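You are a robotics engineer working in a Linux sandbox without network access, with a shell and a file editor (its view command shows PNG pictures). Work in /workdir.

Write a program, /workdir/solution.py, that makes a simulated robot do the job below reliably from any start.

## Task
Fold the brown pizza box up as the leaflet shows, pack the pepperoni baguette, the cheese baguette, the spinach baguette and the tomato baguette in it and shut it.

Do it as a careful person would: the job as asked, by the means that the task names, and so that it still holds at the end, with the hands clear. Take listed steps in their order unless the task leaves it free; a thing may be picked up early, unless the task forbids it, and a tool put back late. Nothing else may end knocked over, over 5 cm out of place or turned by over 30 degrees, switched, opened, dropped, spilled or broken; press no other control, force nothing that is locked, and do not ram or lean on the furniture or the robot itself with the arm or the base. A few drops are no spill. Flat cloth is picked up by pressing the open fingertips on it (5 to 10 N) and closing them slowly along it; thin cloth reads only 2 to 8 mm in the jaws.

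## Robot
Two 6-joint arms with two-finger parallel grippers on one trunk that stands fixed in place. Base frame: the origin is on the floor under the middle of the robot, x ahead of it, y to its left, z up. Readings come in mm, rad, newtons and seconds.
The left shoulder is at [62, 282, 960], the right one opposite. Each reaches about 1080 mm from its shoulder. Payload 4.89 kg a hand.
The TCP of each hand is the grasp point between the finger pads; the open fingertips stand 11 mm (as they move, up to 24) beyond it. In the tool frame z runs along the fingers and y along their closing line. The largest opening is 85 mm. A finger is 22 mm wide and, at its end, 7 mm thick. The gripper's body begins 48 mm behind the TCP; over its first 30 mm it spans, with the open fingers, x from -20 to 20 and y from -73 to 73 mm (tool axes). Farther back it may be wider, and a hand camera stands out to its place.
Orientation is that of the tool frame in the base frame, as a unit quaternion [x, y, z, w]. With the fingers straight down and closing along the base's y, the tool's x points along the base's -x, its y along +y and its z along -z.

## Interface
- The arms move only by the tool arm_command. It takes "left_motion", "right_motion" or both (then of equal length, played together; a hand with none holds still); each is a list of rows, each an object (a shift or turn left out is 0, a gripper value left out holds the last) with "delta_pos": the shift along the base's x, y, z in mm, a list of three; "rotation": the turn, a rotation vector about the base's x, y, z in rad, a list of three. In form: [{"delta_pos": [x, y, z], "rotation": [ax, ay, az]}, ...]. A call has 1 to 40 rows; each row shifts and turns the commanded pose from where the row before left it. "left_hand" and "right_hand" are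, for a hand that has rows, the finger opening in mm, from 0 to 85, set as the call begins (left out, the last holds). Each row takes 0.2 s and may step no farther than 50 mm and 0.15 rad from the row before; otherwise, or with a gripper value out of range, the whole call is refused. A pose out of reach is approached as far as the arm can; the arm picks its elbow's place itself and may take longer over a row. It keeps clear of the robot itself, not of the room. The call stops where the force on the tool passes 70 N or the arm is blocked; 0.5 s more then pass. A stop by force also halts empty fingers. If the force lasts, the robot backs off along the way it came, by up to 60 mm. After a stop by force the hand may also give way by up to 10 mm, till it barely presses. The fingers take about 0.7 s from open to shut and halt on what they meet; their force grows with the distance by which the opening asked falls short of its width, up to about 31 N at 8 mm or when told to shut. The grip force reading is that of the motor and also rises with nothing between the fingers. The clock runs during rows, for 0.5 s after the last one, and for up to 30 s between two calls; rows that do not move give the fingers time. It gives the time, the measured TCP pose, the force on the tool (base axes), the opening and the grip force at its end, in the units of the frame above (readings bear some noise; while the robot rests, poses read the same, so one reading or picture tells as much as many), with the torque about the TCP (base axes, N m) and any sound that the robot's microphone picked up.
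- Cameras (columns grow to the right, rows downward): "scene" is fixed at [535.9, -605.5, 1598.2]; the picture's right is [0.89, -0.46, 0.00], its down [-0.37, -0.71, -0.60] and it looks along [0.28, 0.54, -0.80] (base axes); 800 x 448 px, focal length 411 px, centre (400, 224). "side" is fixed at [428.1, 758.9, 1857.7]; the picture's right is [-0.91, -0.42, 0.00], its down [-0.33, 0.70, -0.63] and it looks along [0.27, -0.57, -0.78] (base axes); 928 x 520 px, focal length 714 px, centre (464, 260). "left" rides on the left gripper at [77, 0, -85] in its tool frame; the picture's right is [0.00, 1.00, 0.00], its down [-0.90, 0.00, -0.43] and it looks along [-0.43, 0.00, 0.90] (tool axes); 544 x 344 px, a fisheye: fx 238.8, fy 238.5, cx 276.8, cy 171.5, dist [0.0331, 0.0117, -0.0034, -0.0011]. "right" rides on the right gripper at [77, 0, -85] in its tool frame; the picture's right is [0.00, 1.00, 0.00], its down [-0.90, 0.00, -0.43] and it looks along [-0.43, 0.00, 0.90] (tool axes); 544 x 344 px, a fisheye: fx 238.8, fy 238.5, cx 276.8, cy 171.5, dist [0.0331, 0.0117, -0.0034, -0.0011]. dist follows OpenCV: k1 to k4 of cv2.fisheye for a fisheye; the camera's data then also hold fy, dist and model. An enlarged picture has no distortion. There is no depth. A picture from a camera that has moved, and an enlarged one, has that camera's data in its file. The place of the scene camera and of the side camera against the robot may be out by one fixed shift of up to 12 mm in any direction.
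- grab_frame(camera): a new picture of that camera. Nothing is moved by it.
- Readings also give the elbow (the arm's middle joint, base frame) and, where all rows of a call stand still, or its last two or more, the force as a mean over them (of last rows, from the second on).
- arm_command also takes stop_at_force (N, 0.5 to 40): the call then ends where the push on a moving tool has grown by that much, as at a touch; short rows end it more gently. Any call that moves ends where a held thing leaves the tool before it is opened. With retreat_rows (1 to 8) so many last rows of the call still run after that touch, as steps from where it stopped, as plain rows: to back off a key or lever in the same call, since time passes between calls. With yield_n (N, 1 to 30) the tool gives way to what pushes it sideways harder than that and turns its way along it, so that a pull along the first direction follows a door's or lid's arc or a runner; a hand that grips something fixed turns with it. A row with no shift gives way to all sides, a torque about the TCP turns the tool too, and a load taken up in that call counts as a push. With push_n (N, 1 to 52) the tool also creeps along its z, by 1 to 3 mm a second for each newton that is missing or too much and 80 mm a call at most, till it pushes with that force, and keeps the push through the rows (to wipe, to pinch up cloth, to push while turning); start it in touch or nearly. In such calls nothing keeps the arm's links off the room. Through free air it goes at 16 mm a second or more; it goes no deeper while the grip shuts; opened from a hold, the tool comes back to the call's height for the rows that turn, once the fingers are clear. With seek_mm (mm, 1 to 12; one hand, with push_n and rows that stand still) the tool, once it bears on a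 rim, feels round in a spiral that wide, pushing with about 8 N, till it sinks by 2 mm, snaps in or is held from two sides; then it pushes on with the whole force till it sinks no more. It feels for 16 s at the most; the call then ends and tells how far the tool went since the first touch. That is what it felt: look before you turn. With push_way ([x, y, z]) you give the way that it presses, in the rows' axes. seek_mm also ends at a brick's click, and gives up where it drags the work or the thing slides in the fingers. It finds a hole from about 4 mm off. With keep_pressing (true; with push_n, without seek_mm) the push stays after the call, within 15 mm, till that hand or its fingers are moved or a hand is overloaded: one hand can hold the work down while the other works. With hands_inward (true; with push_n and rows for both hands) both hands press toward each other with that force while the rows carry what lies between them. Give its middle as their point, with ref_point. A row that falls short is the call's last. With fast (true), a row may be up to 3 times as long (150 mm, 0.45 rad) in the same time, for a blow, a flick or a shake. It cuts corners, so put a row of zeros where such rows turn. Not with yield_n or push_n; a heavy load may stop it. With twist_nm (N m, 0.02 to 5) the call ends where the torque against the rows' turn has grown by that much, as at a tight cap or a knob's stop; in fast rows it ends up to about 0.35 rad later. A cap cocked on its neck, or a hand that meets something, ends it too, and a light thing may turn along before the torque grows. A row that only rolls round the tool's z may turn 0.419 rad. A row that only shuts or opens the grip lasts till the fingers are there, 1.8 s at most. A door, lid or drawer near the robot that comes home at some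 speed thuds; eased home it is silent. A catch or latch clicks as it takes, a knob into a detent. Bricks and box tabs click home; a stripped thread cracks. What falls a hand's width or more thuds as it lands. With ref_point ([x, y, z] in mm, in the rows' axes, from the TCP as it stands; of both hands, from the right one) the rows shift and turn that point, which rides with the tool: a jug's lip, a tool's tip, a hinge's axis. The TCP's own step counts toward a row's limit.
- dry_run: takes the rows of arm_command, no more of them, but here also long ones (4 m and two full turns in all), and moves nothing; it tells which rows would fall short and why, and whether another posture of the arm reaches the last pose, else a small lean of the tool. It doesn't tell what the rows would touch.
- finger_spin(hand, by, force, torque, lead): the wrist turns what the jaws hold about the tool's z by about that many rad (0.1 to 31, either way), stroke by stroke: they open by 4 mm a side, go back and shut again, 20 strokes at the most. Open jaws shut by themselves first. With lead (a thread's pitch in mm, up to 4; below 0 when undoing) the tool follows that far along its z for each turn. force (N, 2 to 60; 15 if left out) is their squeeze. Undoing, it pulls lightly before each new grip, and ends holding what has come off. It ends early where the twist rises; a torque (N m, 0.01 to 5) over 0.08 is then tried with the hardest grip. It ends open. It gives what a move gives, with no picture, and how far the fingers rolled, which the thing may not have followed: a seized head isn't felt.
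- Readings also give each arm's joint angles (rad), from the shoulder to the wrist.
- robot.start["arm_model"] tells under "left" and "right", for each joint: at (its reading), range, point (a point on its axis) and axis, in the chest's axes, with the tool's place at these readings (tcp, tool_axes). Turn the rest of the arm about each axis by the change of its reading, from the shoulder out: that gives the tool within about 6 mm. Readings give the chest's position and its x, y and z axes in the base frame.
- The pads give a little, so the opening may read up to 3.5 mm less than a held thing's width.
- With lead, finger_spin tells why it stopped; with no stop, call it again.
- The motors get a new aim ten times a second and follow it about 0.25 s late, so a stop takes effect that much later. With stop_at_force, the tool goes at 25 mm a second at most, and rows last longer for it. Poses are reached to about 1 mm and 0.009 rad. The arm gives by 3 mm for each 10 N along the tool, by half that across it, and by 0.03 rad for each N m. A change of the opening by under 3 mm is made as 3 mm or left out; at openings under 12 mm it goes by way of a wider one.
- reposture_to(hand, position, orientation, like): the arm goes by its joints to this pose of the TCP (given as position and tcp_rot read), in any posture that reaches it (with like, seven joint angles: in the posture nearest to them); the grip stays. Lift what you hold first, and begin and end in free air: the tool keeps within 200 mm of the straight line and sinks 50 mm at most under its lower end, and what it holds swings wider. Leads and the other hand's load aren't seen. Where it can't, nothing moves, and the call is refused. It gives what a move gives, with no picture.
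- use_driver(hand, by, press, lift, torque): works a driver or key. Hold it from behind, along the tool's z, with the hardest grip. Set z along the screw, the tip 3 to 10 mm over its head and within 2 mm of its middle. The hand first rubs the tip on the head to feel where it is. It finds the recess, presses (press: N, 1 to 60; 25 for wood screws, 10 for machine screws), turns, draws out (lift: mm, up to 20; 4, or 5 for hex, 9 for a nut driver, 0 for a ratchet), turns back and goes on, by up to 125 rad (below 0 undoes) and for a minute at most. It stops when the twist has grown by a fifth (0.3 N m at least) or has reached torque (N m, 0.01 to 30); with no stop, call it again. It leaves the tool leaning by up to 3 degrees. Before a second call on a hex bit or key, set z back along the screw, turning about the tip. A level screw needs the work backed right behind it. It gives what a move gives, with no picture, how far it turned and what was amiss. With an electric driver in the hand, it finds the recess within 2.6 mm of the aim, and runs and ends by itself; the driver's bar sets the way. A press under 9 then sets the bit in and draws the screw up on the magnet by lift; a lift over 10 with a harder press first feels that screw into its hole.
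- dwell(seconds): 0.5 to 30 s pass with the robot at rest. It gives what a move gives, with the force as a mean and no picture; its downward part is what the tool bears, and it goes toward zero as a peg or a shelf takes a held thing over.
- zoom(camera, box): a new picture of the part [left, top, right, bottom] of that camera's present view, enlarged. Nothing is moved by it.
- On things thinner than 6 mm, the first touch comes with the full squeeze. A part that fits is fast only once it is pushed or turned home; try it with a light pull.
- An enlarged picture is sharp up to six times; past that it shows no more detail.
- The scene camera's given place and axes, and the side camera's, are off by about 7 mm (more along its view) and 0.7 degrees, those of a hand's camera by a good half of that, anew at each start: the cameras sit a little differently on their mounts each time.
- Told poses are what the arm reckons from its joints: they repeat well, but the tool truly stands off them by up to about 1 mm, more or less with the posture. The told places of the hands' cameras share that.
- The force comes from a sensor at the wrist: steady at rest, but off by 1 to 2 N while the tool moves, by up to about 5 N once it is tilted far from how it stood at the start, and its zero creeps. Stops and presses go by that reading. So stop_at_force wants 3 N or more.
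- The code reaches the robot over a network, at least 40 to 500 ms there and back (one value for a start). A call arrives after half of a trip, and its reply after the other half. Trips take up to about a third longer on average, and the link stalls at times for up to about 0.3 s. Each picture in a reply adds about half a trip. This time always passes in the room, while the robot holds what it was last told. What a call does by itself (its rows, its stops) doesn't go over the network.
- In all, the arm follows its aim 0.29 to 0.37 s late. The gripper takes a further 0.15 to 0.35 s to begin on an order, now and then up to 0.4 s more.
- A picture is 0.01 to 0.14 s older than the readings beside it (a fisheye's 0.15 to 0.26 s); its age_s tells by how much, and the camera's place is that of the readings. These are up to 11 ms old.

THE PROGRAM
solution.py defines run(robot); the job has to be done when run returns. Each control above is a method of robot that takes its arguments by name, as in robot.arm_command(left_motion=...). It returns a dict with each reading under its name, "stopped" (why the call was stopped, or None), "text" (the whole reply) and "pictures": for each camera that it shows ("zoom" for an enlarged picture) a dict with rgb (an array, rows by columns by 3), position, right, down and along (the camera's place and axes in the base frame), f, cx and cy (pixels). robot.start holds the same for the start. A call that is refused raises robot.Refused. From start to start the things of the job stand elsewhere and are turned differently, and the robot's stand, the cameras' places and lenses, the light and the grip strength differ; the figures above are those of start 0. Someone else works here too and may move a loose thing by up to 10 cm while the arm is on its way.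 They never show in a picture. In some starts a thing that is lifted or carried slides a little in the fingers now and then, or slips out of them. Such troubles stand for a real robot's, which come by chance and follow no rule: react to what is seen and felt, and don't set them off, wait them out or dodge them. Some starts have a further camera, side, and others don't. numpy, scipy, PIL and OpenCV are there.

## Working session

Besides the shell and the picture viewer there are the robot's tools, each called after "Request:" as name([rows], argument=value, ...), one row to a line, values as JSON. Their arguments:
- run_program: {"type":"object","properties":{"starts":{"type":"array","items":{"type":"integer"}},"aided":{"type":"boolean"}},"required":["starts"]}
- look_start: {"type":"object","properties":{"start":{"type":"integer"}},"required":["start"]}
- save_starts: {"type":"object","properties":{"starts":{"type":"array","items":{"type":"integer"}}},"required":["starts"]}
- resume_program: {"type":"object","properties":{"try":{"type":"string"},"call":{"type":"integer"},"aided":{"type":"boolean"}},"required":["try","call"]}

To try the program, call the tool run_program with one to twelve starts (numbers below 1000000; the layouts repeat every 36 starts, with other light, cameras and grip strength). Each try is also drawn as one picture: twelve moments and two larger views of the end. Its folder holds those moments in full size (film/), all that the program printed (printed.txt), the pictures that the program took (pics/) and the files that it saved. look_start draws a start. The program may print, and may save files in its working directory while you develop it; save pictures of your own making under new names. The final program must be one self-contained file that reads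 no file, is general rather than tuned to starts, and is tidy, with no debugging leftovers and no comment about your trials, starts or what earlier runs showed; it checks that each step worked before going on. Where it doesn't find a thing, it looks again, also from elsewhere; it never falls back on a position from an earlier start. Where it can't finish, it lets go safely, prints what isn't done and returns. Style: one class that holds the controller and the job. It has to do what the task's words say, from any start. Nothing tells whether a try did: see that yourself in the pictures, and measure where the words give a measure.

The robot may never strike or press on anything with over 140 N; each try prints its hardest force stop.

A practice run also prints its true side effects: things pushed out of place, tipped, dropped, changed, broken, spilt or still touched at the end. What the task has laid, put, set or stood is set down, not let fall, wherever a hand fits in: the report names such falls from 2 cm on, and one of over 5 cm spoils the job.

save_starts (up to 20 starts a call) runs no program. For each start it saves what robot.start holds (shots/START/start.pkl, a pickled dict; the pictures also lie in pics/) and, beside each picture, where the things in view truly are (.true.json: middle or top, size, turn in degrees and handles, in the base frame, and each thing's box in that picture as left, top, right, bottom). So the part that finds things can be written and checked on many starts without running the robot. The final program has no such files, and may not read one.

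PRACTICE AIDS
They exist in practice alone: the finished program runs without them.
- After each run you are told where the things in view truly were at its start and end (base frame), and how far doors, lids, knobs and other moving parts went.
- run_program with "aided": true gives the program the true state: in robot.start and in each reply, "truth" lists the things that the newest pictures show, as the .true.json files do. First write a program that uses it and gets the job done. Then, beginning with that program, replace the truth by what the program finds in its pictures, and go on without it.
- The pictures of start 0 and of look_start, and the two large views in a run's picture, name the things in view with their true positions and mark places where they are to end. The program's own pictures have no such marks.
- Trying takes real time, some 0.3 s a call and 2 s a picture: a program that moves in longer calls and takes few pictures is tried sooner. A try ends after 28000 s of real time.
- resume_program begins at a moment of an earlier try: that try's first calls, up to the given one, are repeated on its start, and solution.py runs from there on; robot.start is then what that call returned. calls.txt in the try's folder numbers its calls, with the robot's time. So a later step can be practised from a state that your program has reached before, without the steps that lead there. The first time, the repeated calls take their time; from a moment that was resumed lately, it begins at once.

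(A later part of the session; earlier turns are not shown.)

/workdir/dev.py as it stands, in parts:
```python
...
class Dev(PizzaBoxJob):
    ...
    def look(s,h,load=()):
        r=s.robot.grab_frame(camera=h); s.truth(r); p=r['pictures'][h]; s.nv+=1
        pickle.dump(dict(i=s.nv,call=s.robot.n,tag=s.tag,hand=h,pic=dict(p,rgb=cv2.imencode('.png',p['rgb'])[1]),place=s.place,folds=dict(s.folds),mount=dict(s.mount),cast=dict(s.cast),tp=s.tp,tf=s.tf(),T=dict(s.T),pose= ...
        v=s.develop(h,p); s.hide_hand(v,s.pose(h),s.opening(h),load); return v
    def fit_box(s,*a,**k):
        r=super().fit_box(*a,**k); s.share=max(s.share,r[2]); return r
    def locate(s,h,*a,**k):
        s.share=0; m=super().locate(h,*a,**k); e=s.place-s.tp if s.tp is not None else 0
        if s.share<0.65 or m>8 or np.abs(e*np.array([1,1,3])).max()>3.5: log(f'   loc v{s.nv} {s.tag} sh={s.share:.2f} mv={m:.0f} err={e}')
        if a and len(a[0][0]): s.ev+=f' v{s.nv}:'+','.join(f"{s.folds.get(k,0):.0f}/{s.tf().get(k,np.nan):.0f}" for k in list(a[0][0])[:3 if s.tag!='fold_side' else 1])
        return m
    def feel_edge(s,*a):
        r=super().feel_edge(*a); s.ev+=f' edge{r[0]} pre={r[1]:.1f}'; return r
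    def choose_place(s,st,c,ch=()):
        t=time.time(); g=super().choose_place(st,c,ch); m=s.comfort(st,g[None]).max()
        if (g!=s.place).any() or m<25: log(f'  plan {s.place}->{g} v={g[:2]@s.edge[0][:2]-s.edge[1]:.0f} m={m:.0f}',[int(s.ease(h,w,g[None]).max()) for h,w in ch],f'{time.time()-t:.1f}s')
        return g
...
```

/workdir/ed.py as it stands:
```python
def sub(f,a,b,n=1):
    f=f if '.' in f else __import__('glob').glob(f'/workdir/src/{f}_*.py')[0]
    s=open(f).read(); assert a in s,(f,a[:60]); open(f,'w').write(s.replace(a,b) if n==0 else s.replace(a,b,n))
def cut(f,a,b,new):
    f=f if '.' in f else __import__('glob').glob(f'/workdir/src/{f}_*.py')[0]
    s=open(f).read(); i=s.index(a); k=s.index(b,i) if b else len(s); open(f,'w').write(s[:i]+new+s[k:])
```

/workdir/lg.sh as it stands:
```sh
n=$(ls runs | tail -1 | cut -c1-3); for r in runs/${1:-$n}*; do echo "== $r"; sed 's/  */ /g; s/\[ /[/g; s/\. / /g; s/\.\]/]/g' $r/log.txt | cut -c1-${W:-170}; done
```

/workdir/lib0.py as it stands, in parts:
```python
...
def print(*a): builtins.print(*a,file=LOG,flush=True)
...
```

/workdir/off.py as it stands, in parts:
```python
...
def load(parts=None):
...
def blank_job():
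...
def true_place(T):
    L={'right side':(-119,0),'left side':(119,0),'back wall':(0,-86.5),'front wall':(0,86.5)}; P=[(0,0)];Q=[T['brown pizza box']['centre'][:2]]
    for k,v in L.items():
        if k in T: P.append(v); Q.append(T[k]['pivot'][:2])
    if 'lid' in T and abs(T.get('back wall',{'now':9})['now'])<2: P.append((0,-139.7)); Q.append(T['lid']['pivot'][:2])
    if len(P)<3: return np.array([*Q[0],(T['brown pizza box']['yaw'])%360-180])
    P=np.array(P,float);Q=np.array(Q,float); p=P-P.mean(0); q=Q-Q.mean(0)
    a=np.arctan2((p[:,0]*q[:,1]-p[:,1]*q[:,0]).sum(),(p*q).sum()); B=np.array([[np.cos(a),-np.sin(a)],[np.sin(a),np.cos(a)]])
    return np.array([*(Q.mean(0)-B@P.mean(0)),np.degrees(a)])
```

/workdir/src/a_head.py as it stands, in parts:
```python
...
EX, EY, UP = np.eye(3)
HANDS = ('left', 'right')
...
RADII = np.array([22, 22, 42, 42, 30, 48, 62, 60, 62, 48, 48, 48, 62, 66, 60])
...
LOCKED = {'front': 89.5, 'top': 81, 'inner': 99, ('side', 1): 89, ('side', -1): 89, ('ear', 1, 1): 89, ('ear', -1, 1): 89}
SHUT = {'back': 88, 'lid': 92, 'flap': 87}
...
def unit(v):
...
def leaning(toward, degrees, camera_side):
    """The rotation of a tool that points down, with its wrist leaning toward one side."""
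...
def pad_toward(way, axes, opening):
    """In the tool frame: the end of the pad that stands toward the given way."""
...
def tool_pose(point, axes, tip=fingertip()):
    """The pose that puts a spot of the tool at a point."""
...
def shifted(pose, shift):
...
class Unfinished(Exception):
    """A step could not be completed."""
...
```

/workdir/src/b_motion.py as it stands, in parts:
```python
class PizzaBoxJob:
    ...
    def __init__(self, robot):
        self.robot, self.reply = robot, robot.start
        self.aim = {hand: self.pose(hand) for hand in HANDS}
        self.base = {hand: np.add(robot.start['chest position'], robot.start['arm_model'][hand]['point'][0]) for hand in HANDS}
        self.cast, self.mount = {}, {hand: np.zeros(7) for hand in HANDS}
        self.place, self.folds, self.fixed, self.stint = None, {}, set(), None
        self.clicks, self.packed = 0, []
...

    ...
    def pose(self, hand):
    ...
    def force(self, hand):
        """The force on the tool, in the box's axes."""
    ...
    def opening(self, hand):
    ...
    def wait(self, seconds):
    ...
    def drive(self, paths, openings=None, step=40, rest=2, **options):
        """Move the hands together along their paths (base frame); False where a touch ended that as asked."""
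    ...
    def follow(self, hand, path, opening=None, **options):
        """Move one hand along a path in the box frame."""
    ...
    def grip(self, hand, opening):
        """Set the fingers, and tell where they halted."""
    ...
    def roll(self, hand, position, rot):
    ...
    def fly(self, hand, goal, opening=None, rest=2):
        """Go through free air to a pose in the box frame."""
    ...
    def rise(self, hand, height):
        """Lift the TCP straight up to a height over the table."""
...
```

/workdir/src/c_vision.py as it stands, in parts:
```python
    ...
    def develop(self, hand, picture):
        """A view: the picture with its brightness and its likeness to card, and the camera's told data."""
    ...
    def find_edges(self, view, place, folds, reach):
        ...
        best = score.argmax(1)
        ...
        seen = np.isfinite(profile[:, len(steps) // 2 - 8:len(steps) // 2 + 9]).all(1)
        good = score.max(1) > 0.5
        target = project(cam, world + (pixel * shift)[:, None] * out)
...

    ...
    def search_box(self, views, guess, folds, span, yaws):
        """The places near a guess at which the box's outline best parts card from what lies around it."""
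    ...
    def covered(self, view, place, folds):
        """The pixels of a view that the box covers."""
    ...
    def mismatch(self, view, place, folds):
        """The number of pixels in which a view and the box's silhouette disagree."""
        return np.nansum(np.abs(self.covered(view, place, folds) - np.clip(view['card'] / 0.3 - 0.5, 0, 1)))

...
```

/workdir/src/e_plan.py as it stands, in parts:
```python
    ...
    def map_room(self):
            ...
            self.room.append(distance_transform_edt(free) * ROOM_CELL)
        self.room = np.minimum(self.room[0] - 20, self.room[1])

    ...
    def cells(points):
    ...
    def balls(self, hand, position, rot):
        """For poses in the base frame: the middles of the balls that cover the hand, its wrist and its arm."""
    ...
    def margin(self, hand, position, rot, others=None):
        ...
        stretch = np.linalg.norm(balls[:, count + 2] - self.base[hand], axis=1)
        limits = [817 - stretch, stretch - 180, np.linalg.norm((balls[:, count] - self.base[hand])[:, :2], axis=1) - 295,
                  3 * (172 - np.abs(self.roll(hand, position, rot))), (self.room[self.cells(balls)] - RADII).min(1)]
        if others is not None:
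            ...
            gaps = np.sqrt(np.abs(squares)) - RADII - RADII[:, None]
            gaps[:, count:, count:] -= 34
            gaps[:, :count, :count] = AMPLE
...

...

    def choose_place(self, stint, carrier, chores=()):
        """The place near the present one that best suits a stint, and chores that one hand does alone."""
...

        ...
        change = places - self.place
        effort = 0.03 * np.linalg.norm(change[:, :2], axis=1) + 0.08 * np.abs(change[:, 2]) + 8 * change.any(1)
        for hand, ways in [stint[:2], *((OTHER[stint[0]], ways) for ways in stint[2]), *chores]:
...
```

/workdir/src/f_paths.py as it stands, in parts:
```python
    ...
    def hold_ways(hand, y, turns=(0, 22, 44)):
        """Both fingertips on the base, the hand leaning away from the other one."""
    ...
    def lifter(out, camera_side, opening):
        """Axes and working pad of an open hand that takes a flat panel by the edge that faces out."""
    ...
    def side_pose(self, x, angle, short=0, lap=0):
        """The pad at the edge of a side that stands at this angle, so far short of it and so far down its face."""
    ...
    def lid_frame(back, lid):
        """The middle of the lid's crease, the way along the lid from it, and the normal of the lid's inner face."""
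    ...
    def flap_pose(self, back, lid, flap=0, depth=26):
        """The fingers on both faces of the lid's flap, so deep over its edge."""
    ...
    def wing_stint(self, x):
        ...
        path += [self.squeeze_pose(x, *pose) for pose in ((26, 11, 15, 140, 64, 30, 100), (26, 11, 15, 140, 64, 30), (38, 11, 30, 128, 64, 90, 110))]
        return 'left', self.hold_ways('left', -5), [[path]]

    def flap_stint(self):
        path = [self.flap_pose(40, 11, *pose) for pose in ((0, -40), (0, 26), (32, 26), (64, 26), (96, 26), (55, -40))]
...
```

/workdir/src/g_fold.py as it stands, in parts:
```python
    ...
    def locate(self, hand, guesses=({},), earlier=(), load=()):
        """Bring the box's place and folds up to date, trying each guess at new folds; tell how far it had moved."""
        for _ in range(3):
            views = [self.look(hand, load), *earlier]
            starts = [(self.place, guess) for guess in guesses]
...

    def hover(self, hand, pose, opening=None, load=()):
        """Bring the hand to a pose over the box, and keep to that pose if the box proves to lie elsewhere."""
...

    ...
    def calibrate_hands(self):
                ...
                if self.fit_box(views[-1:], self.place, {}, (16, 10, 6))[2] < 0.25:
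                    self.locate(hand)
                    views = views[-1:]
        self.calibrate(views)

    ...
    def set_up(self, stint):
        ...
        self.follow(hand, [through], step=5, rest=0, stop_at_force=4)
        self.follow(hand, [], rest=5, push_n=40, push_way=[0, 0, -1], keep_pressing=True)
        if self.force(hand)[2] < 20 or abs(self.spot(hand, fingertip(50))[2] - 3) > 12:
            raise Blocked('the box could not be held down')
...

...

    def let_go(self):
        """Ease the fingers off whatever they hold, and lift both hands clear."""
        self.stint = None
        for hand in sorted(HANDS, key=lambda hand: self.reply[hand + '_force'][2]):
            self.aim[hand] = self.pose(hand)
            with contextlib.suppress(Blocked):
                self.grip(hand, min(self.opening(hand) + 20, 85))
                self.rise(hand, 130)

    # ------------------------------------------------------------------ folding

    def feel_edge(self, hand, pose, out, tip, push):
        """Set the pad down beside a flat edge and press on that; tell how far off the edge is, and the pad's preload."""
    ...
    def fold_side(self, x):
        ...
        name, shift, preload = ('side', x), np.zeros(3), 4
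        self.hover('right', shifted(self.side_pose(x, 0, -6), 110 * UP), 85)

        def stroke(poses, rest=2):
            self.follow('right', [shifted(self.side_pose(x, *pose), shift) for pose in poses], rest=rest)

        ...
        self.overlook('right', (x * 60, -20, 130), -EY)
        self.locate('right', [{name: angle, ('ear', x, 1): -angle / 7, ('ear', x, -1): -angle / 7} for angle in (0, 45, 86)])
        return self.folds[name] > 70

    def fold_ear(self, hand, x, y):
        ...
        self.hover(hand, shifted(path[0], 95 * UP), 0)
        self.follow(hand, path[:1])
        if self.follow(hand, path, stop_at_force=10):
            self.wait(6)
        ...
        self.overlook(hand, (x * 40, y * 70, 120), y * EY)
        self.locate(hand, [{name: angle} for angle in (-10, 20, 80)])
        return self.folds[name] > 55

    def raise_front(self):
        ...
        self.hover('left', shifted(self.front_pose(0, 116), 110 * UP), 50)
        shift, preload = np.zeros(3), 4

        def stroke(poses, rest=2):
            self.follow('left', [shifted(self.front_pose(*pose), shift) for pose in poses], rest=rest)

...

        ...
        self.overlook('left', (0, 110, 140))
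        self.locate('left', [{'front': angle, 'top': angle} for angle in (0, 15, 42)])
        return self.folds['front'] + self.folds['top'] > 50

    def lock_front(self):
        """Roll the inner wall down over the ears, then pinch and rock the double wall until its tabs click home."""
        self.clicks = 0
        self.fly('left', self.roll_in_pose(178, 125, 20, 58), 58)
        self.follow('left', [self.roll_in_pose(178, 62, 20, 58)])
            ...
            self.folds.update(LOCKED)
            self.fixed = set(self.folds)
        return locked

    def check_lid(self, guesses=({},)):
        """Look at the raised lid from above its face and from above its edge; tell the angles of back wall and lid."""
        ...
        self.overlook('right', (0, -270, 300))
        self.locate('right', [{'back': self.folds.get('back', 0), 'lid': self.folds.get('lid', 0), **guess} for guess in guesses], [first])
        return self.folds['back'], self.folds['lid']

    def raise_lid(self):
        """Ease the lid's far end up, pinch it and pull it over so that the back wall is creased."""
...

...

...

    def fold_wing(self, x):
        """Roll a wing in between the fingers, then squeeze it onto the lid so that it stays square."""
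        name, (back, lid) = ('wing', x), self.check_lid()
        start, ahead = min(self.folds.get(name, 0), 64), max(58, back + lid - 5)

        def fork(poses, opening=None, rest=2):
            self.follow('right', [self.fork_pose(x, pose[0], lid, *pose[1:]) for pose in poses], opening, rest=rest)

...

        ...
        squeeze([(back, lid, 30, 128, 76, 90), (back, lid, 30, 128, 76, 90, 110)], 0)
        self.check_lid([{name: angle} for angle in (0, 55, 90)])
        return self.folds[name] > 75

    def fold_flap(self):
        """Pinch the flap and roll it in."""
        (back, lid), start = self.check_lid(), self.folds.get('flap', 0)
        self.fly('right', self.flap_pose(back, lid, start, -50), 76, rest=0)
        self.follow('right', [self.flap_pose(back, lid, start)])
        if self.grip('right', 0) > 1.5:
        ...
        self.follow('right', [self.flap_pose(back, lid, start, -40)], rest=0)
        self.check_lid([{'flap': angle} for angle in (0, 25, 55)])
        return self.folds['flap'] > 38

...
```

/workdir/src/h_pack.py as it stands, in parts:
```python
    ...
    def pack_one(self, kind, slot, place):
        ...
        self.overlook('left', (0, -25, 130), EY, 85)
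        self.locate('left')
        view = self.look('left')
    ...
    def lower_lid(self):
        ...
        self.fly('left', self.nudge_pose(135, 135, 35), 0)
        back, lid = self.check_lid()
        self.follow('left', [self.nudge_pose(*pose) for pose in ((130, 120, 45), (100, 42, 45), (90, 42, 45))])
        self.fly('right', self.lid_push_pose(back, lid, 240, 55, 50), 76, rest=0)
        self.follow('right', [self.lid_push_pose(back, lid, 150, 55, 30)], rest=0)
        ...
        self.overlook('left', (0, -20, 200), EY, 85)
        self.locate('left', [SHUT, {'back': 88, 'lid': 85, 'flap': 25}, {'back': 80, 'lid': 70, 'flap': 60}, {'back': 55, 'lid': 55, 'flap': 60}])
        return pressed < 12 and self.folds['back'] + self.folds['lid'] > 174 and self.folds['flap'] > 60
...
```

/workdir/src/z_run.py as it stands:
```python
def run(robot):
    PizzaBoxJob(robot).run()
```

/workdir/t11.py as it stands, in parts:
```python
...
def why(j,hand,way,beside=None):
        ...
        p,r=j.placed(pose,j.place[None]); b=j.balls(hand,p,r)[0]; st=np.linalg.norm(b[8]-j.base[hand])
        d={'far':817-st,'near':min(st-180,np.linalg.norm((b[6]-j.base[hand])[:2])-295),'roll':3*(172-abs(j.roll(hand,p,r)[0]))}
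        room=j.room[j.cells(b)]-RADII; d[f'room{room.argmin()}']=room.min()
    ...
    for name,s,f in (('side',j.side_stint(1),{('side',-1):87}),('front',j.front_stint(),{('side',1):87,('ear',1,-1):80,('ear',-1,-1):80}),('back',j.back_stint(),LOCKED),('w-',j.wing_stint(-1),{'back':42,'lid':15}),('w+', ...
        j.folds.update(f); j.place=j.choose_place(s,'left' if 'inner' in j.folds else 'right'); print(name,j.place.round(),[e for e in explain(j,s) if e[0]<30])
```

View /workdir/v/a.png

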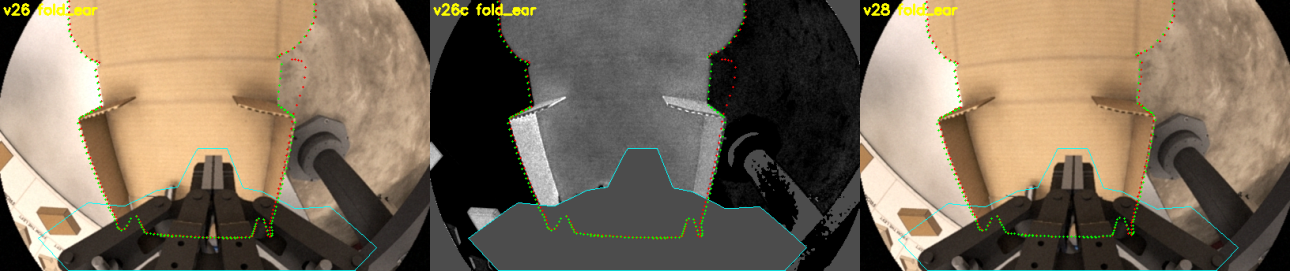

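```bash
cd /workdir
cat > t16.py <<'E'
from off import *
import cv2,json
out=[]
for n in range(36):
    s=pickle.load(open(f'shots/{n}/start.pkl','rb')); j=blank_job()
    for h in ('right',):
        T={t['name'].replace('brown pizza box ',''):t for t in (lambda d:d if isinstance(d,list) else d.get('things',d))(json.load(open(glob.glob(f'shots/{n}/pics/*{h}*.true.json')[0])))}
        if 'brown pizza box' not in T: continue
        v=j.develop(h,s['pictures'][h]); c=j.covered(v,true_place(T),{}); i=cv2.erode(c,np.ones((9,9)))>0; o=(cv2.dilate(c,np.ones((41,41)))>0)&~(cv2.dilate(c,np.ones((15,15)))>0)
        out.append(f"{n}:{np.nanpercentile(v['card'][i],20):.2f}/{np.nanmedian(v['card'][i]):.2f}/{np.nanpercentile(v['card'][o],70):.2f}")
print(' '.join(out))
E
python t16.py 2>&1 | tail -3
```

```text
0:0.38/0.40/-0.05 1:0.43/0.45/-0.14 2:0.41/0.43/-0.03 3:0.36/0.38/-0.20 4:0.37/0.39/-0.20 5:0.39/0.41/-0.20 6:0.36/0.38/-0.20 7:0.40/0.42/-0.17 8:0.41/0.43/-0.20 9:0.38/0.40/-0.20 10:0.33/0.36/-0.20 11:0.40/0.42/-0.14 12:0.41/0.44/-0.18 13:0.45/0.47/-0.20 14:0.40/0.42/-0.05 15:0.44/0.47/-0.18 16:0.39/0.41/-0.17 17:0.45/0.47/-0.20 18:0.42/0.45/-0.07 19:0.41/0.43/-0.16 20:0.36/0.38/-0.06 21:0.34/0.36/-0.02 22:0.42/0.45/-0.20 23:0.35/0.37/-0.03 24:0.40/0.42/-0.07 25:0.43/0.46/-0.19 26:0.45/0.47/-0.15 27:0.30/0.32/-0.04 28:0.58/0.60/-0.08 29:0.40/0.42/-0.17 30:0.38/0.40/-0.05 31:0.35/0.37/-0.20 32:0.38/0.40/-0.04 33:0.43/0.45/-0.08 34:0.39/0.42/-0.20 35:0.44/0.47/-0.20
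```

```bash
cd /workdir && cat > p1.py <<'E'
from ed import *
sub('c',"good = score.max(1) > 0.5","good = score.max(1) > 0.38")
sub('c',"np.clip(view['card'] / 0.3 - 0.5, 0, 1)","np.clip(view['card'] / 0.2 - 0.5, 0, 1)")
sub('a',"self.place, self.folds, self.fixed, self.stint = None, {}, set(), None","self.place, self.folds, self.fixed = None, {}, set()\n        self.outcomes, self.stint = [{}], None")
sub('e',"limits = [817 - stretch, stretch - 180, np.linalg.norm((balls[:, count] - self.base[hand])[:, :2], axis=1) - 295,\n                  3 * (172 - np.abs(self.roll(hand, position, rot))), (self.room[self.cells(balls)] - RADII).min(1)]",
"limits = [1.5 * (817 - stretch), stretch - 180, np.linalg.norm((balls[:, count] - self.base[hand])[:, :2], axis=1) - 295,\n                  3 * (172 - np.abs(self.roll(hand, position, rot))), (self.room[self.cells(balls)] - RADII).min(1)]")
sub('e',"gaps[:, count:, count:] -= 34","gaps[:, count:, count:] -= 46")
sub('e',"np.minimum(self.room[0] - 20, self.room[1])","np.minimum(self.room[0] - 20, self.room[1] + 5)")
sub('e',"def choose_place(self, stint, carrier, chores=()):","def choose_place(self, stint, carrier, chores, bother):")
sub('e',"+ 8 * change.any(1)","+ bother * change.any(1)")
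sub('g',"""        for _ in range(3):
            goal = self.choose_place(stint, hand, chores)""","""        for bother in (8, 18, 25):
            goal = self.choose_place(stint, hand, chores, bother)""")
cut('g',"    def locate(","    def hover(",'''    def locate(self, hand, earlier=(), load=()):
        """Bring the box's place and folds up to date, trying each outcome of the last step; tell how far it had moved."""
        for span in (130, 170, 200):
            views = [self.look(hand, load), *earlier]
            starts = [(self.place, outcome) for outcome in self.outcomes]
            for search in (False, True):
                if search:
                    starts += [(place, outcome) for outcome in self.outcomes
                               for place in self.search_box(views[:1], self.place, {**self.folds, **outcome}, span, range(-30, 31, 6))]
                fits = [(*self.fit_box(views, place, {**self.folds, **outcome}, doubtful=outcome), outcome is not self.outcomes[0])
                        for place, outcome in starts]
                if max(fit[2] for fit in fits) > 0.65:
                    break
            fits = [fit for fit in fits if fit[2] > 0.4]
            if fits:
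                before, self.outcomes = self.place, [{}]
                self.place, self.folds = min(fits, key=lambda fit: sum(self.mismatch(view, *fit[:2]) for view in views) + 120 * fit[3])[:2]
                return np.linalg.norm((self.place - before) * (1, 1, 3))
            position, rot = self.aim[hand]
            self.drive({hand: [(position + 40 * unit(self.base[hand] - position) + 70 * UP, rot)]}, rest=3)
        raise Unfinished('the box was lost from sight')

''')
sub('g',"push_n=40, push_way","push_n=30 if self.fixed else 40, push_way")
sub('g',"self.force(hand)[2] < 20","self.force(hand)[2] < 18")
cut('g',"    def let_go(","    # ------------------------------------------------------------------ folding",'''    def let_go(self):
        """Ease the fingers off whatever they hold, and lift both hands clear; the one that holds the box down goes last."""
        holder, self.stint = self.stint and self.stint[0], None
        for hand in sorted(HANDS, key=lambda hand: hand == holder):
            self.aim[hand] = self.pose(hand)
            with contextlib.suppress(Blocked):
                if hand != holder:
                    self.grip(hand, min(self.opening(hand) + 25, 85))
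                self.drive({hand: [shifted(self.aim[hand], -50 * self.aim[hand][1][:, 2])]}, rest=0) if hand != holder else None
                self.rise(hand, 130)

''')
sub('g',"""                    self.grip(hand, min(self.opening(hand) + 25, 85))
                self.drive({hand: [shifted(self.aim[hand], -50 * self.aim[hand][1][:, 2])]}, rest=0) if hand != holder else None
""","""                    self.grip(hand, min(self.opening(hand) + 25, 85))
                    self.drive({hand: [shifted(self.aim[hand], -55 * self.aim[hand][1][:, 2])]}, rest=0)
""")
# outcomes
sub('g',"""        self.hover('right', shifted(self.side_pose(x, 0, -6), 110 * UP), 85)
""","""        self.hover('right', shifted(self.side_pose(x, 0, -6), 110 * UP), 85)
        self.outcomes = [{name: angle, ('ear', x, 1): -angle / 7, ('ear', x, -1): -angle / 7} for angle in (86, 45, 0)]
""")
sub('g',"self.locate('right', [{name: angle, ('ear', x, 1): -angle / 7, ('ear', x, -1): -angle / 7} for angle in (0, 45, 86)])","self.locate('right')")
sub('g',"""        self.follow(hand, path[:1])
""","""        self.outcomes = [{name: angle} for angle in (80, 20, -10)]
        self.follow(hand, path[:1])
""")
sub('g',"self.locate(hand, [{name: angle} for angle in (-10, 20, 80)])\n        return self.folds[name] > 55","self.locate(hand)\n        return self.folds[name] > 50")
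sub('g',"""        shift, preload = np.zeros(3), 4

        def stroke(poses, rest=2):
            self.follow('left',""","""        self.outcomes = [{'front': angle, 'top': angle} for angle in (42, 15, 0)]
        shift, preload = np.zeros(3), 4

        def stroke(poses, rest=2):
            self.follow('left',""")
sub('g',"self.locate('left', [{'front': angle, 'top': angle} for angle in (0, 15, 42)])","self.locate('left')")
sub('g',"""        self.clicks = 0
        self.fly(""","""        self.clicks, self.outcomes = 0, [{'front': 55, 'top': 50, 'inner': 50}, {'front': 42, 'top': 42, 'inner': 0}, LOCKED]
        self.fly(""")
sub('g',"""            self.fixed = set(self.folds)
""","""            self.fixed, self.outcomes = set(self.folds), [{}]
""")
sub('g',"def check_lid(self, guesses=({},)):","def check_lid(self):")
sub('g',"self.locate('right', [{'back': self.folds.get('back', 0), 'lid': self.folds.get('lid', 0), **guess} for guess in guesses], [first])",
 "self.outcomes = [{'back': self.folds.get('back', 0), 'lid': self.folds.get('lid', 0), **outcome} for outcome in self.outcomes]\n        self.locate('right', [first])")
cut('g',"    def raise_lid(","    def fold_wing(",'''    def scoop_lid(self, flat):
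        """Ease the lid's far end up if it lies flat, and slip a pad under it to lift it between the fingers."""
        def end(lid, short=0):
            crease, along, _ = self.lid_frame(0.55 * lid, lid)
            return crease + (205.9 - short) * along

        axes, tip = self.lifter(-EY, -EX, 85)
        if flat:
            shift, preload = self.feel_edge('right', tool_pose(end(0) - 1.5 * UP, axes, tip), -EY, tip, 9)
            self.follow('right', [tool_pose(end(lid, preload) - 1.5 * UP + shift, axes, tip) for lid in np.linspace(0, 21, 14)], rest=6)
            self.follow('right', [tool_pose((0, -365, 120), axes, tip)])
        tip = pad_toward(-EY, axes, 60)
        self.follow('right', [tool_pose((0, y, z), leaning(-EY, 35, -EX), tip) for y, z in ((-352, 60), (-352, 6))], 60)
        self.follow('right', [tool_pose((0, -333, 6), leaning(-EY, 35, -EX), tip)])
        self.follow('right', [tool_pose(end(lid) + 24 * axes[:, 2], axes, tip)
                              for lid in np.linspace(6, 18, 6) for axes in [leaning(-EY, 35 + 0.8 * lid, -EX)]])
        self.follow('right', [self.flap_pose(13, 22, 3)], 0, rest=6)

    def raise_lid(self):
        """Pinch the lid's far end and pull it over so that the back wall is creased; slowly while that meets the ears."""
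        back, lid = self.check_lid() if 'back' in self.folds else (0, 0)
        if back + lid < 30:
            self.hover('right', tool_pose((0, -352, 130), *self.lifter(-EY, -EX, 85)), 85)
        self.outcomes = [{'back': back, 'lid': lid} for back, lid in ((40, 12), (20, 12), (2, 8), (0, 0))]
        if back + lid < 30:
            self.scoop_lid(back + lid < 3)
        else:
            self.fly('right', self.flap_pose(back, lid, 0, -50), 76, rest=0)
            self.follow('right', [self.flap_pose(back, lid)])
            self.grip('right', 0)
        if self.opening('right') > 1.5:
            self.follow('right', [self.flap_pose(angle, 22) for angle in (*np.arange(max(back, 16), 55, 1.5), *np.linspace(57, 91, 11))])
            self.wait(6)
            self.follow('right', [self.flap_pose(*angles) for angles in np.linspace((88, 22), (55, 12), 7)])
            self.grip('right', 70)
            self.follow('right', [self.flap_pose(55, 12, 0, -30)], rest=0)
        return self.check_lid()[0] > 28

''')
sub('g',"""        start, ahead = min(self.folds.get(name, 0), 64), max(58, back + lid - 5)
""","""        start, ahead = min(self.folds.get(name, 0), 64), max(58, back + lid - 5)
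        self.outcomes = [{name: angle} for angle in (90, 55, 0)]
""")
sub('g',"self.check_lid([{name: angle} for angle in (0, 55, 90)])","self.check_lid()")
sub('g',"""self.folds.get('flap', 0)
""","""self.folds.get('flap', 0)
        self.outcomes = [{'flap': angle} for angle in (55, 25, 0)]
""")
sub('g',"self.check_lid([{'flap': angle} for angle in (0, 25, 55)])","self.check_lid()")
sub('h',"self.locate('left', [SHUT, {'back': 88, 'lid': 85, 'flap': 25}, {'back': 80, 'lid': 70, 'flap': 60}, {'back': 55, 'lid': 55, 'flap': 60}])","self.locate('left')")
sub('h',"""        back, lid = self.check_lid()
""","""        back, lid = self.check_lid()
        self.outcomes = [SHUT, *({'back': b, 'lid': l, 'flap': f} for b, l, f in ((88, 85, 25), (80, 70, 60), (55, 55, 60), (45, 30, 55)))]
""")
# dev
sub('dev.py',"""    def locate(s,h,*a,**k):
        s.share=0; m=""","""    def locate(s,h,*a,**k):
        oc=s.outcomes[0]; s.share=0; m=""")
sub('dev.py',"if a and len(a[0][0]): s.ev+=","if oc: s.ev+=")
sub('dev.py',"for k in list(a[0][0])[:3 if","for k in list(oc)[:3 if")
sub('dev.py',"def choose_place(s,st,c,ch=()):\n        t=time.time(); g=super().choose_place(st,c,ch)","def choose_place(s,st,c,ch,b):\n        t=time.time(); g=super().choose_place(st,c,ch,b)")
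sub('t11.py',"else 'right'); print","else 'right',(),8); print")
sub('t11.py',"'far':817-st","'far':1.5*(817-st)")
sub('t11.py',"-=34","-=46")
E
python p1.py && python t11.py 062_start27 062_start34 && ls runs | grep -v start34 | tail -30 | tr '\n' ' '
```

```text
Traceback (most recent call last):
  File "/workdir/p1.py", line 4, in <module>
    sub('a',"self.place, self.folds, self.fixed, self.stint = None, {}, set(), None","self.place, self.folds, self.fixed = None, {}, set()\n        self.outcomes, self.stint = [{}], None")
    ~~~^^^^^^^^^^^^^^^^^^^^^^^^^^^^^^^^^^^^^^^^^^^^^^^^^^^^^^^^^^^^^^^^^^^^^^^^^^^^^^^^^^^^^^^^^^^^^^^^^^^^^^^^^^^^^^^^^^^^^^^^^^^^^^^^^^^^^^^^^^^^^^^^^^^^^^^^^^^^^^^^^^^^^^^^^^^^^^^^^^^^^
  File "/workdir/ed.py", line 3, in sub
    s=open(f).read(); assert a in s,(f,a[:60]); open(f,'w').write(s.replace(a,b) if n==0 else s.replace(a,b,n))
                             ^^^^^^
AssertionError: ('/workdir/src/a_head.py', 'self.place, self.folds, self.fixed, self.stint = None, {}, s')
```

```bash
cd /workdir && grep -n "self.stint = \|self.fixed" src/a_head.py src/b_motion.py; sed -i '2,3d' p1.py && sed -i "s/^sub('a',\"self.place, self.folds, self.fixed, self.stint/sub('b',\"self.place, self.folds, self.fixed, self.stint/" p1.py && python p1.py && python t11.py 062_start27 062_start34 && ls runs | grep -v start34 | tail -30 | tr '\n' ' '
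```

```text
src/b_motion.py:9:        self.place, self.folds, self.fixed, self.stint = None, {}, set(), None
062_start27 [ 817. -235.   12.] [(96, 'room2', 2), (66, 'arm6/6', 2)]
side [ 792. -260.   -2.] []
front [ 717. -260.   33.] []
back [ 717. -235.   12.] [(27, 'arm2/6', 3)]
w- [ 717. -235.   12.] []
w+ [ 692. -235.  -23.] []
flap [ 692. -235.  -23.] [(3, 'arm6/6', 4)]
shut [ 692. -235.  -23.] []
062_start34 [ 806. -252.   -1.] [(50, 'far', 0), (66, 'arm6/6', 2)]
side [ 756. -227.   -8.] []
front [ 706. -202.    6.] []
back [ 706. -202.    6.] [(27, 'arm2/6', 3)]
w- [ 706. -202.    6.] []
w+ [ 706. -202.  -22.] []
flap [ 706. -202.  -22.] [(3, 'arm6/6', 4)]
shut [ 706. -202.  -22.] []
032_start14 033_start14 034_start14 035_start14 036_start14 037_start14 038_start14 039_start14 040_start14 041_start14 042_start14 043_start14 044_start14 045_start14 046_start14 047_start14 048_start12 048_start16 048_start18 048_start2 048_start22 048_start27 048_start7 049_start27 051_start27 054_start27 055_start27 056_start27 059_start27 062_start27 
```

```bash
cd /workdir && python - <<'E'
from ed import *
sub('f',"""        return 'left', self.hold_ways('left', -5), [[path]]

    def packing_ways""","""        return 'left', self.hold_ways('left', 15), [[path]]

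    def packing_ways""")
E
python build.py from=063_start34:end first=fold_lid last=fold_lid
```

```text
resume runs/063_start34 205
1458 lines
```

Request:
resume_program(try="063_start34", call=205, aided=true)

```text
start 34: the program ran to its end; ended at 725 s after 106 calls; force stops 0; side effects: snack box is still touched; snack box inner is still touched; picture: runs/066_start34/film.png
truly, at the start (base frame, mm): brown pizza box middle [806.0, -251.0, 741.0], turned 179.0 degrees; pepperoni baguette middle [1076.0, 172.0, 757.0], turned 113.0 degrees; brown pizza box inside top [806.0, -253.0, 743.0], turned 179.0 degrees; cheese baguette middle [1002.0, 143.0, 757.0], turned 108.0 degrees; spinach baguette middle [927.0, 115.0, 757.0], turned 112.0 degrees; tomato baguette middle [852.0, 87.0, 757.0], turned 110.0 degrees; brown pizza box right side middle [661.0, -249.0, 741.0], turned to 0.0 degrees (shut 90.0, open 0.0); brown pizza box right front ear middle [663.0, -136.0, 741.0], turned to -0.0 degrees (shut 90.0, open 0.0); brown pizza box right back ear middle [659.0, -361.0, 741.0], turned to 0.0 degrees (shut 90.0, open 0.0); brown pizza box front wall middle [808.0, -138.0, 741.0], turned to -0.0 degrees (shut 90.0, open 0.0); brown pizza box wall top middle [809.0, -108.0, 741.0], turned to -0.0 degrees (shut 90.0, open 0.0); brown pizza box right lid wing middle [667.0, -474.0, 741.0], turned to 0.0 degrees (shut 90.0, open 0.0)
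truly, at the end (base frame, mm): brown pizza box middle [737.0, -232.0, 741.0], turned 150.0 degrees; pepperoni baguette middle [1076.0, 172.0, 757.0], turned 113.0 degrees; brown pizza box inside top [737.0, -233.0, 743.0], turned 150.0 degrees; cheese baguette middle [1002.0, 143.0, 757.0], turned 108.0 degrees; spinach baguette middle [927.0, 115.0, 757.0], turned 112.0 degrees; tomato baguette middle [852.0, 87.0, 757.0], turned 110.0 degrees; brown pizza box inner wall middle [778.0, -163.0, 770.0], turned to 100.6 degrees (shut 90.0, open 0.0); brown pizza box front wall middle [781.0, -157.0, 768.0], turned to 89.6 degrees (shut 90.0, open 0.0); brown pizza box wall top middle [780.0, -160.0, 795.0], turned to 78.5 degrees (shut 90.0, open 0.0); brown pizza box left side middle [841.0, -292.0, 768.0], turned to 88.6 degrees (shut 90.0, open 0.0); brown pizza box right front ear middle [702.0, -114.0, 769.0], turned to 89.6 degrees (shut 90.0, open 0.0); brown pizza box back wall middle [683.0, -324.0, 759.0], turned to 40.6 degrees (shut 90.0, open 0.0); brown pizza box left back ear middle [772.0, -352.0, 769.0], turned to 84.9 degrees (shut 90.0, open 0.0); brown pizza box right side middle [634.0, -172.0, 768.0], turned to 88.6 degrees (shut 90.0, open 0.0); brown pizza box lid flap middle [634.0, -409.0, 934.0], turned to 55.2 degrees (shut 90.0, open 0.0); brown pizza box right back ear middle [616.0, -260.0, 769.0], turned to 84.9 degrees (shut 90.0, open 0.0)
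truly, parts that move: brown pizza box right side turns from 90 (shut) to 0 (open) degrees: 0 at the start, 0 to 89 on the way, 88.6 at the end; brown pizza box right front ear turns from 90 (shut) to 0 (open) degrees: -0 at the start, -0 to 89.9 on the way, 89.6 at the end; brown pizza box right back ear turns from 90 (shut) to 0 (open) degrees: 0 at the start, 0 to 86.3 on the way, 84.9 at the end; brown pizza box front wall turns from 90 (shut) to 0 (open) degrees: -0 at the start, -0 to 89.7 on the way, 89.6 at the end; brown pizza box wall top turns from 90 (shut) to 0 (open) degrees: -0 at the start, -0 to 80.4 on the way, 78.5 at the end; brown pizza box right lid wing turns from 90 (shut) to 0 (open) degrees: 0 at the start, 0 to 153.2 on the way, 91.1 at the end; brown pizza box back wall turns from 90 (shut) to 0 (open) degrees: 0 at the start, 0 to 90.5 on the way, 40.6 at the end; brown pizza box left back ear turns from 90 (shut) to 0 (open) degrees: 78.4 at the start, 78.4 to 90 on the way, 84.9 at the end
The box is folded, packed and shut.
```

```bash
cd /workdir && W=220 sh lg.sh
```

```text
== runs/066_start34
 213 fold_wing-1 ok v3:41/41,14/14 v5:40/42,18/17,92/91 
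 plan [712.6 -232.7 12.6]->[737.6 -232.7 -29.4] v=154 m=34 [] 0.4s
 258 fold_wing1 ok v10:40/41,18/16 H v12:41/42,19/17,88/86 
 plan [734.1 -233.5 -31.1]->[734.1 -233.5 -31.1] v=151 m=15 [] 0.5s
 294 fold_flap ok v15:40/42,19/17 v17:35/41,25/17,55/55 
205 fold_lid done t=725 [736.4 -232.6 -30.7] err [-1 -0.6 -0.4] s-=89 s+=89 e-+=90 e--=85 e+-=85 front=90 top=78 inner=101 back=41 lid=17 flap=55 w-=91 w+=86
end 311 s-=89 s+=89 e-+=90 e--=85 e+-=85 front=90 top=78 inner=101 back=41 lid=17 flap=55 w-=91 w+=86
```

```bash
cd /workdir && python build.py from=066_start34:end first=pack last=pack
```

```text
resume runs/066_start34 311
1458 lines
```

Request:
resume_program(try="066_start34", call=311, aided=true)

```text
start 34: the program ran to its end; ended at 949 s after 92 calls; force stops 0; side effects: none; picture: runs/067_start34/film.png
truly, at the start (base frame, mm): brown pizza box middle [806.0, -251.0, 741.0], turned 179.0 degrees; pepperoni baguette middle [1076.0, 172.0, 757.0], turned 113.0 degrees; brown pizza box inside top [806.0, -253.0, 743.0], turned 179.0 degrees; cheese baguette middle [1002.0, 143.0, 757.0], turned 108.0 degrees; spinach baguette middle [927.0, 115.0, 757.0], turned 112.0 degrees; tomato baguette middle [852.0, 87.0, 757.0], turned 110.0 degrees; brown pizza box right side middle [661.0, -249.0, 741.0], turned to 0.0 degrees (shut 90.0, open 0.0); brown pizza box right front ear middle [663.0, -136.0, 741.0], turned to -0.0 degrees (shut 90.0, open 0.0); brown pizza box right back ear middle [659.0, -361.0, 741.0], turned to 0.0 degrees (shut 90.0, open 0.0); brown pizza box front wall middle [808.0, -138.0, 741.0], turned to -0.0 degrees (shut 90.0, open 0.0); brown pizza box wall top middle [809.0, -108.0, 741.0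], turned to -0.0 degrees (shut 90.0, open 0.0); brown pizza box right lid wing middle [667.0, -474.0, 741.0], turned to 0.0 degrees (shut 90.0, open 0.0)
truly, at the end (base frame, mm): brown pizza box middle [708.0, -105.0, 741.0], turned 171.0 degrees; pepperoni baguette middle [622.0, -100.0, 752.0], turned 80.0 degrees; brown pizza box inside top [707.0, -107.0, 743.0], turned 171.0 degrees; cheese baguette middle [793.0, -121.0, 752.0], turned 80.0 degrees; spinach baguette middle [669.0, -101.0, 752.0], turned 80.0 degrees; tomato baguette middle [730.0, -116.0, 752.0], turned 82.0 degrees; brown pizza box wall top middle [721.0, -23.0, 795.0], turned to 78.9 degrees (shut 90.0, open 0.0); brown pizza box lid middle [681.0, -276.0, 844.0], turned to 16.1 degrees (shut 90.0, open 0.0); brown pizza box back wall middle [691.0, -211.0, 759.0], turned to 40.1 degrees (shut 90.0, open 0.0); brown pizza box inner wall middle [720.0, -26.0, 770.0], turned to 100.2 degrees (shut 90.0, open 0.0); brown pizza box right back ear middle [605.0, -176.0, 769.0], turned to 84.8 degrees (shut 90.0, open 0.0); brown pizza box left back ear middle [784.0, -204.0, 769.0], turned to 84.8 degrees (shut 90.0, open 0.0); brown pizza box front wall middle [721.0, -19.0, 768.0], turned to 89.6 degrees (shut 90.0, open 0.0); brown pizza box right side middle [589.0, -87.0, 768.0], turned to 88.6 degrees (shut 90.0, open 0.0); brown pizza box left side middle [826.0, -124.0, 768.0], turned to 88.7 degrees (shut 90.0, open 0.0); brown pizza box right lid wing middle [571.0, -243.0, 858.0], turned to 91.1 degrees (shut 90.0, open 0.0)
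truly, parts that move: brown pizza box right side turns from 90 (shut) to 0 (open) degrees: 0 at the start, 0 to 88.7 on the way, 88.6 at the end; brown pizza box right front ear turns from 90 (shut) to 0 (open) degrees: -0 at the start, -0 to 89.9 on the way, 89.6 at the end; brown pizza box right back ear turns from 90 (shut) to 0 (open) degrees: 0 at the start, 0 to 86.3 on the way, 84.8 at the end; brown pizza box front wall turns from 90 (shut) to 0 (open) degrees: -0 at the start, -0 to 89.7 on the way, 89.6 at the end; brown pizza box wall top turns from 90 (shut) to 0 (open) degrees: -0 at the start, -0 to 79 on the way, 78.9 at the end; brown pizza box right lid wing turns from 90 (shut) to 0 (open) degrees: 0 at the start, 0 to 153.2 on the way, 91.1 at the end; brown pizza box inner wall turns from 90 (shut) to 0 (open) degrees: 100.9 at the start, 100.2 to 101.8 on the way, 100.2 at the end; brown pizza box left side turns from 90 (shut) to 0 (open) degrees: 88.5 at the start, 88.5 to 88.7 on the way, 88.7 at the end
The box is folded, packed and shut.
```

```bash
cd /workdir && W=260 sh lg.sh
```

```text
== runs/067_start34
 plan [736.4 -232.6 -30.7]->[711.4 -107.6 -9.7] v=128 m=35 [35] 0.3s
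 324 pack_onepe ok lean=36 o=75 m=3 pep e=-1,-2,-2 seen=0.68 pep[-78 -8 12] -2 
 347 pack_onech ok lean=25 o=62 m=3 che e=1,-1,0 seen=0.83 pep[-78 -8 12] -2 che[83 -2 12] 1 
 367 pack_onesp ok lean=15 o=62 m=3 spi e=0,-2,-1 seen=0.97 pep[-82 -9 12] -0 che[83 -2 12] 1 spi[-36 -1 12] -0 
 387 pack_oneto ok lean=0 o=62 m=3 tom e=2,-1,-2 seen=0.51 pep[-85 -8 12] -0 che[87 -2 12] -0 spi[-39 -2 12] -0 tom[24 -7 12] 2 
311 pack done t=948 [705 -105.7 -9.5] err [-2.6 -0.3 -0.6] s-=89 s+=89 e-+=90 e++=90 e--=85 e+-=85 front=90 top=79 inner=100 back=40 lid=16 flap=55 w-=91 w+=86
end 403 s-=89 s+=89 e-+=90 e++=90 e--=85 e+-=85 front=90 top=79 inner=100 back=40 lid=16 flap=55 w-=91 w+=86
```

```bash
cd /workdir && python build.py from=067_start34:end first=shut v=shut,lower_lid vh=left,right va=back,lid,flap
```

```text
resume runs/067_start34 403
1458 lines
```

Request:
resume_program(try="067_start34", call=403, aided=true)

```text
start 34: the program ran to its end; ended at 1013 s after 25 calls; force stops 0; side effects: none; picture: runs/068_start34/film.png
truly, at the start (base frame, mm): brown pizza box middle [806.0, -251.0, 741.0], turned 179.0 degrees; pepperoni baguette middle [1076.0, 172.0, 757.0], turned 113.0 degrees; brown pizza box inside top [806.0, -253.0, 743.0], turned 179.0 degrees; cheese baguette middle [1002.0, 143.0, 757.0], turned 108.0 degrees; spinach baguette middle [927.0, 115.0, 757.0], turned 112.0 degrees; tomato baguette middle [852.0, 87.0, 757.0], turned 110.0 degrees; brown pizza box right side middle [661.0, -249.0, 741.0], turned to 0.0 degrees (shut 90.0, open 0.0); brown pizza box right front ear middle [663.0, -136.0, 741.0], turned to -0.0 degrees (shut 90.0, open 0.0); brown pizza box right back ear middle [659.0, -361.0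, 741.0], turned to 0.0 degrees (shut 90.0, open 0.0); brown pizza box front wall middle [808.0, -138.0, 741.0], turned to -0.0 degrees (shut 90.0, open 0.0); brown pizza box wall top middle [809.0, -108.0, 741.0], turned to -0.0 degrees (shut 90.0, open 0.0); brown pizza box right lid wing middle [667.0, -474.0, 741.0], turned to 0.0 degrees (shut 90.0, open 0.0)
truly, at the end (base frame, mm): brown pizza box middle [707.0, -106.0, 741.0], turned 171.0 degrees; pepperoni baguette middle [622.0, -101.0, 752.0], turned 80.0 degrees; cheese baguette middle [793.0, -122.0, 752.0], turned 80.0 degrees; spinach baguette middle [668.0, -102.0, 752.0], turned 80.0 degrees; tomato baguette middle [730.0, -117.0, 752.0], turned 81.0 degrees
truly, parts that move: brown pizza box right side turns from 90 (shut) to 0 (open) degrees: 0 at the start, 0 to 89.3 on the way, 89.3 at the end; brown pizza box right front ear turns from 90 (shut) to 0 (open) degrees: -0 at the start, -0 to 89.6 on the way, 89.6 at the end; brown pizza box right back ear turns from 90 (shut) to 0 (open) degrees: 0 at the start, 0 to 90.1 on the way, 89.6 at the end; brown pizza box front wall turns from 90 (shut) to 0 (open) degrees: -0 at the start, -0 to 89.7 on the way, 89.6 at the end; brown pizza box wall top turns from 90 (shut) to 0 (open) degrees: -0 at the start, -0 to 79 on the way, 78.9 at the end; brown pizza box right lid wing turns from 90 (shut) to 0 (open) degrees: 0 at the start, 0 to 91.1 on the way, 91.1 at the end; brown pizza box inner wall turns from 90 (shut) to 0 (open) degrees: 100.6 at the start, 100.1 to 101.4 on the way, 100.1 at the end; brown pizza box left side turns from 90 (shut) to 0 (open) degrees: 88.6 at the start, 88.6 to 89.3 on the way, 89.3 at the end
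The box is folded, packed and shut.
```

```bash
cd /workdir && W=200 sh lg.sh | head -60
```

```text
== runs/068_start34
  1 l [-0.1 141.8 130.1] F[-0.4 -0.7 -0.1] o0.0 r [-179.5 -470.1 329.4] F[-0.3 -1.4 -0.1] o84.8 back=40 lid=16 
  2 l [-0.1 141.6 129.8] F[-0.3 -0.2 0.1] o0.0 r [-0.3 -130 302.7] F[-1.4 -1.1 0.4] o84.8 back=40 lid=16 flap=55 
  4 l [-0.2 141.5 129.8] F[-0.4 -0.4 -0.3] o0.0 r [-0.1 -270 313.6] F[-0.3 -0.9 0.2] o84.8 back=40 lid=16 flap=55 
  6 l [-0.3 95.3 34.2] F[0.3 1.2 0.1] o0.0 r [-2.7 -269.6 313.6] F[-0.8 -0.8 0.5] o84.8 back=40 lid=16 flap=55 
  7 l [-0.3 95.1 34.3] F[0.1 0.3 0.2] o0.0 r [0.1 -320 179.1] F[0.4 -1.3 2.4] o76.0 back=40 lid=16 flap=55 
  8 l [-0.3 95.2 34.3] F[0.1 -0.3 0 ] o0.0 r [0.1 -255.7 112.4] F[0.5 -0.9 2.8] o76.0 back=40 lid=16 flap=55 
  9 l [-0.3 94.9 34.3] F[0.1 -0.5 0.5] o0.0 r [0.5 -109.6 170.5] F[0.8 -1.7 2.9] o76.0 back=73 lid=24 flap=55 
  10 l [-0.3 94.9 34.3] F[0.2 -0.4 -0.1] o0.0 r [0.1 -80.3 88.5] F[0.5 -1.4 4 ] o76.0 back=88 lid=30 flap=55 
  11 l [-0.3 95.3 34.3] F[0.1 0.9 0 ] o0.0 r [0.4 -54 64 ] F[-0.2 -2 3 ] o76.0 back=90 lid=68 flap=55 
  12 l [0.4 107.5 105 ] F[-0.3 -1 0.2] o0.0 r [0.5 -53.7 64 ] F[-1 -2.8 3 ] o76.0 back=90 lid=69 flap=55 
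  13 l [0.3 77.3 78.6] F[1.3 4.3 0.5] o0.0 r [0.4 -54.9 63.9] F[-1.5 -5.7 1.9] o76.5 back=88 lid=71 flap=106 
  14 l [-0.3 80.1 58.6] F[-0.8 4.6 0.2] o0.0 r [0.5 -51.9 59.9] F[-1.5 -6 8 ] o78.5 back=88 lid=80 flap=106 
  15 l [-0.3 62.5 117 ] F[0.3 0 0.4] o0.0 r [0.6 -51.1 58.3] F[-0.9 -1.6 2.8] o76.0 back=90 lid=81 flap=96 
  16 l [0 63.5 116.9] F[0.1 -0.3 0.5] o0.0 r [0.5 -51.2 58.4] F[-0.6 -1.5 2.8] o76.0 back=89 lid=81 flap=95 
  17 l [0.2 63.9 55.7] F[-0.2 0.2 2.1] o0.0 r [0.7 -50.3 52.9] F[-0.8 -2 1.2] o76.0 back=89 lid=91 flap=89 
  18 l [0.2 63.8 55.5] F[-0.4 -0.6 1.6] o0.0 r [0.7 -50.3 53 ] F[-1.1 -2.1 1.3] o76.0 back=89 lid=91 flap=89 
  19 l [0.1 63.8 55.5] F[0.3 -0.1 0.9] o0.0 r [0.4 -181.2 244.3] F[-0.3 -0.9 1.3] o76.0 back=89 lid=92 flap=89 
  20 l [-0 63.8 166.8] F[0.5 -0.5 0.3] o0.0 r [0.5 -181.2 244.3] F[-0.5 -0.5 0.8] o76.0 back=89 lid=92 flap=89 
  21 l [-0 63.8 166.9] F[-0 -1 0.2] o0.0 r [0.5 -181.3 289.4] F[-0.6 -1 0.2] o76.0 back=89 lid=92 flap=89 
  22 l [-0.1 63.7 167.1] F[0.5 -0.2 0 ] o0.0 r [-182.1 -468.5 327.9] F[0 -1.5 1 ] o76.0 back=89 lid=92 flap=89 
  23 l [-0.6 -20.3 213.2] F[0.3 -0.6 -0.1] o85.2 r [-182.1 -468.6 327.9] F[-0.3 -0.2 0.6] o76.0 back=89 lid=92 flap=89 
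 loc v3 lower_lid sh=0.90 mv=3 err=[-3.9 0.6 -0.6]
 403 lower_lid ok v2:34/40,24/16 H v3:91/89,92/92,87/89 
  25 l [-333.9 456.4 328.8] F[0.1 -0.3 0.2] o85.2 r [-176.3 -469.4 327.9] F[-0.6 -1.1 1.2] o76.0 back=89 lid=92 flap=89 
403 shut done t=1013 [703.4 -105.7 -9.6] err [-3.6 0.3 -0.6] s-=89 s+=89 e-+=90 e--=90 e+-=90 front=90 top=79 inner=100 back=89 lid=92 flap=89 w-=91 w+=88
end 428 s-=89 s+=89 e-+=90 e--=90 e+-=90 front=90 top=79 inner=100 back=89 lid=92 flap=89 w-=91 w+=88
```

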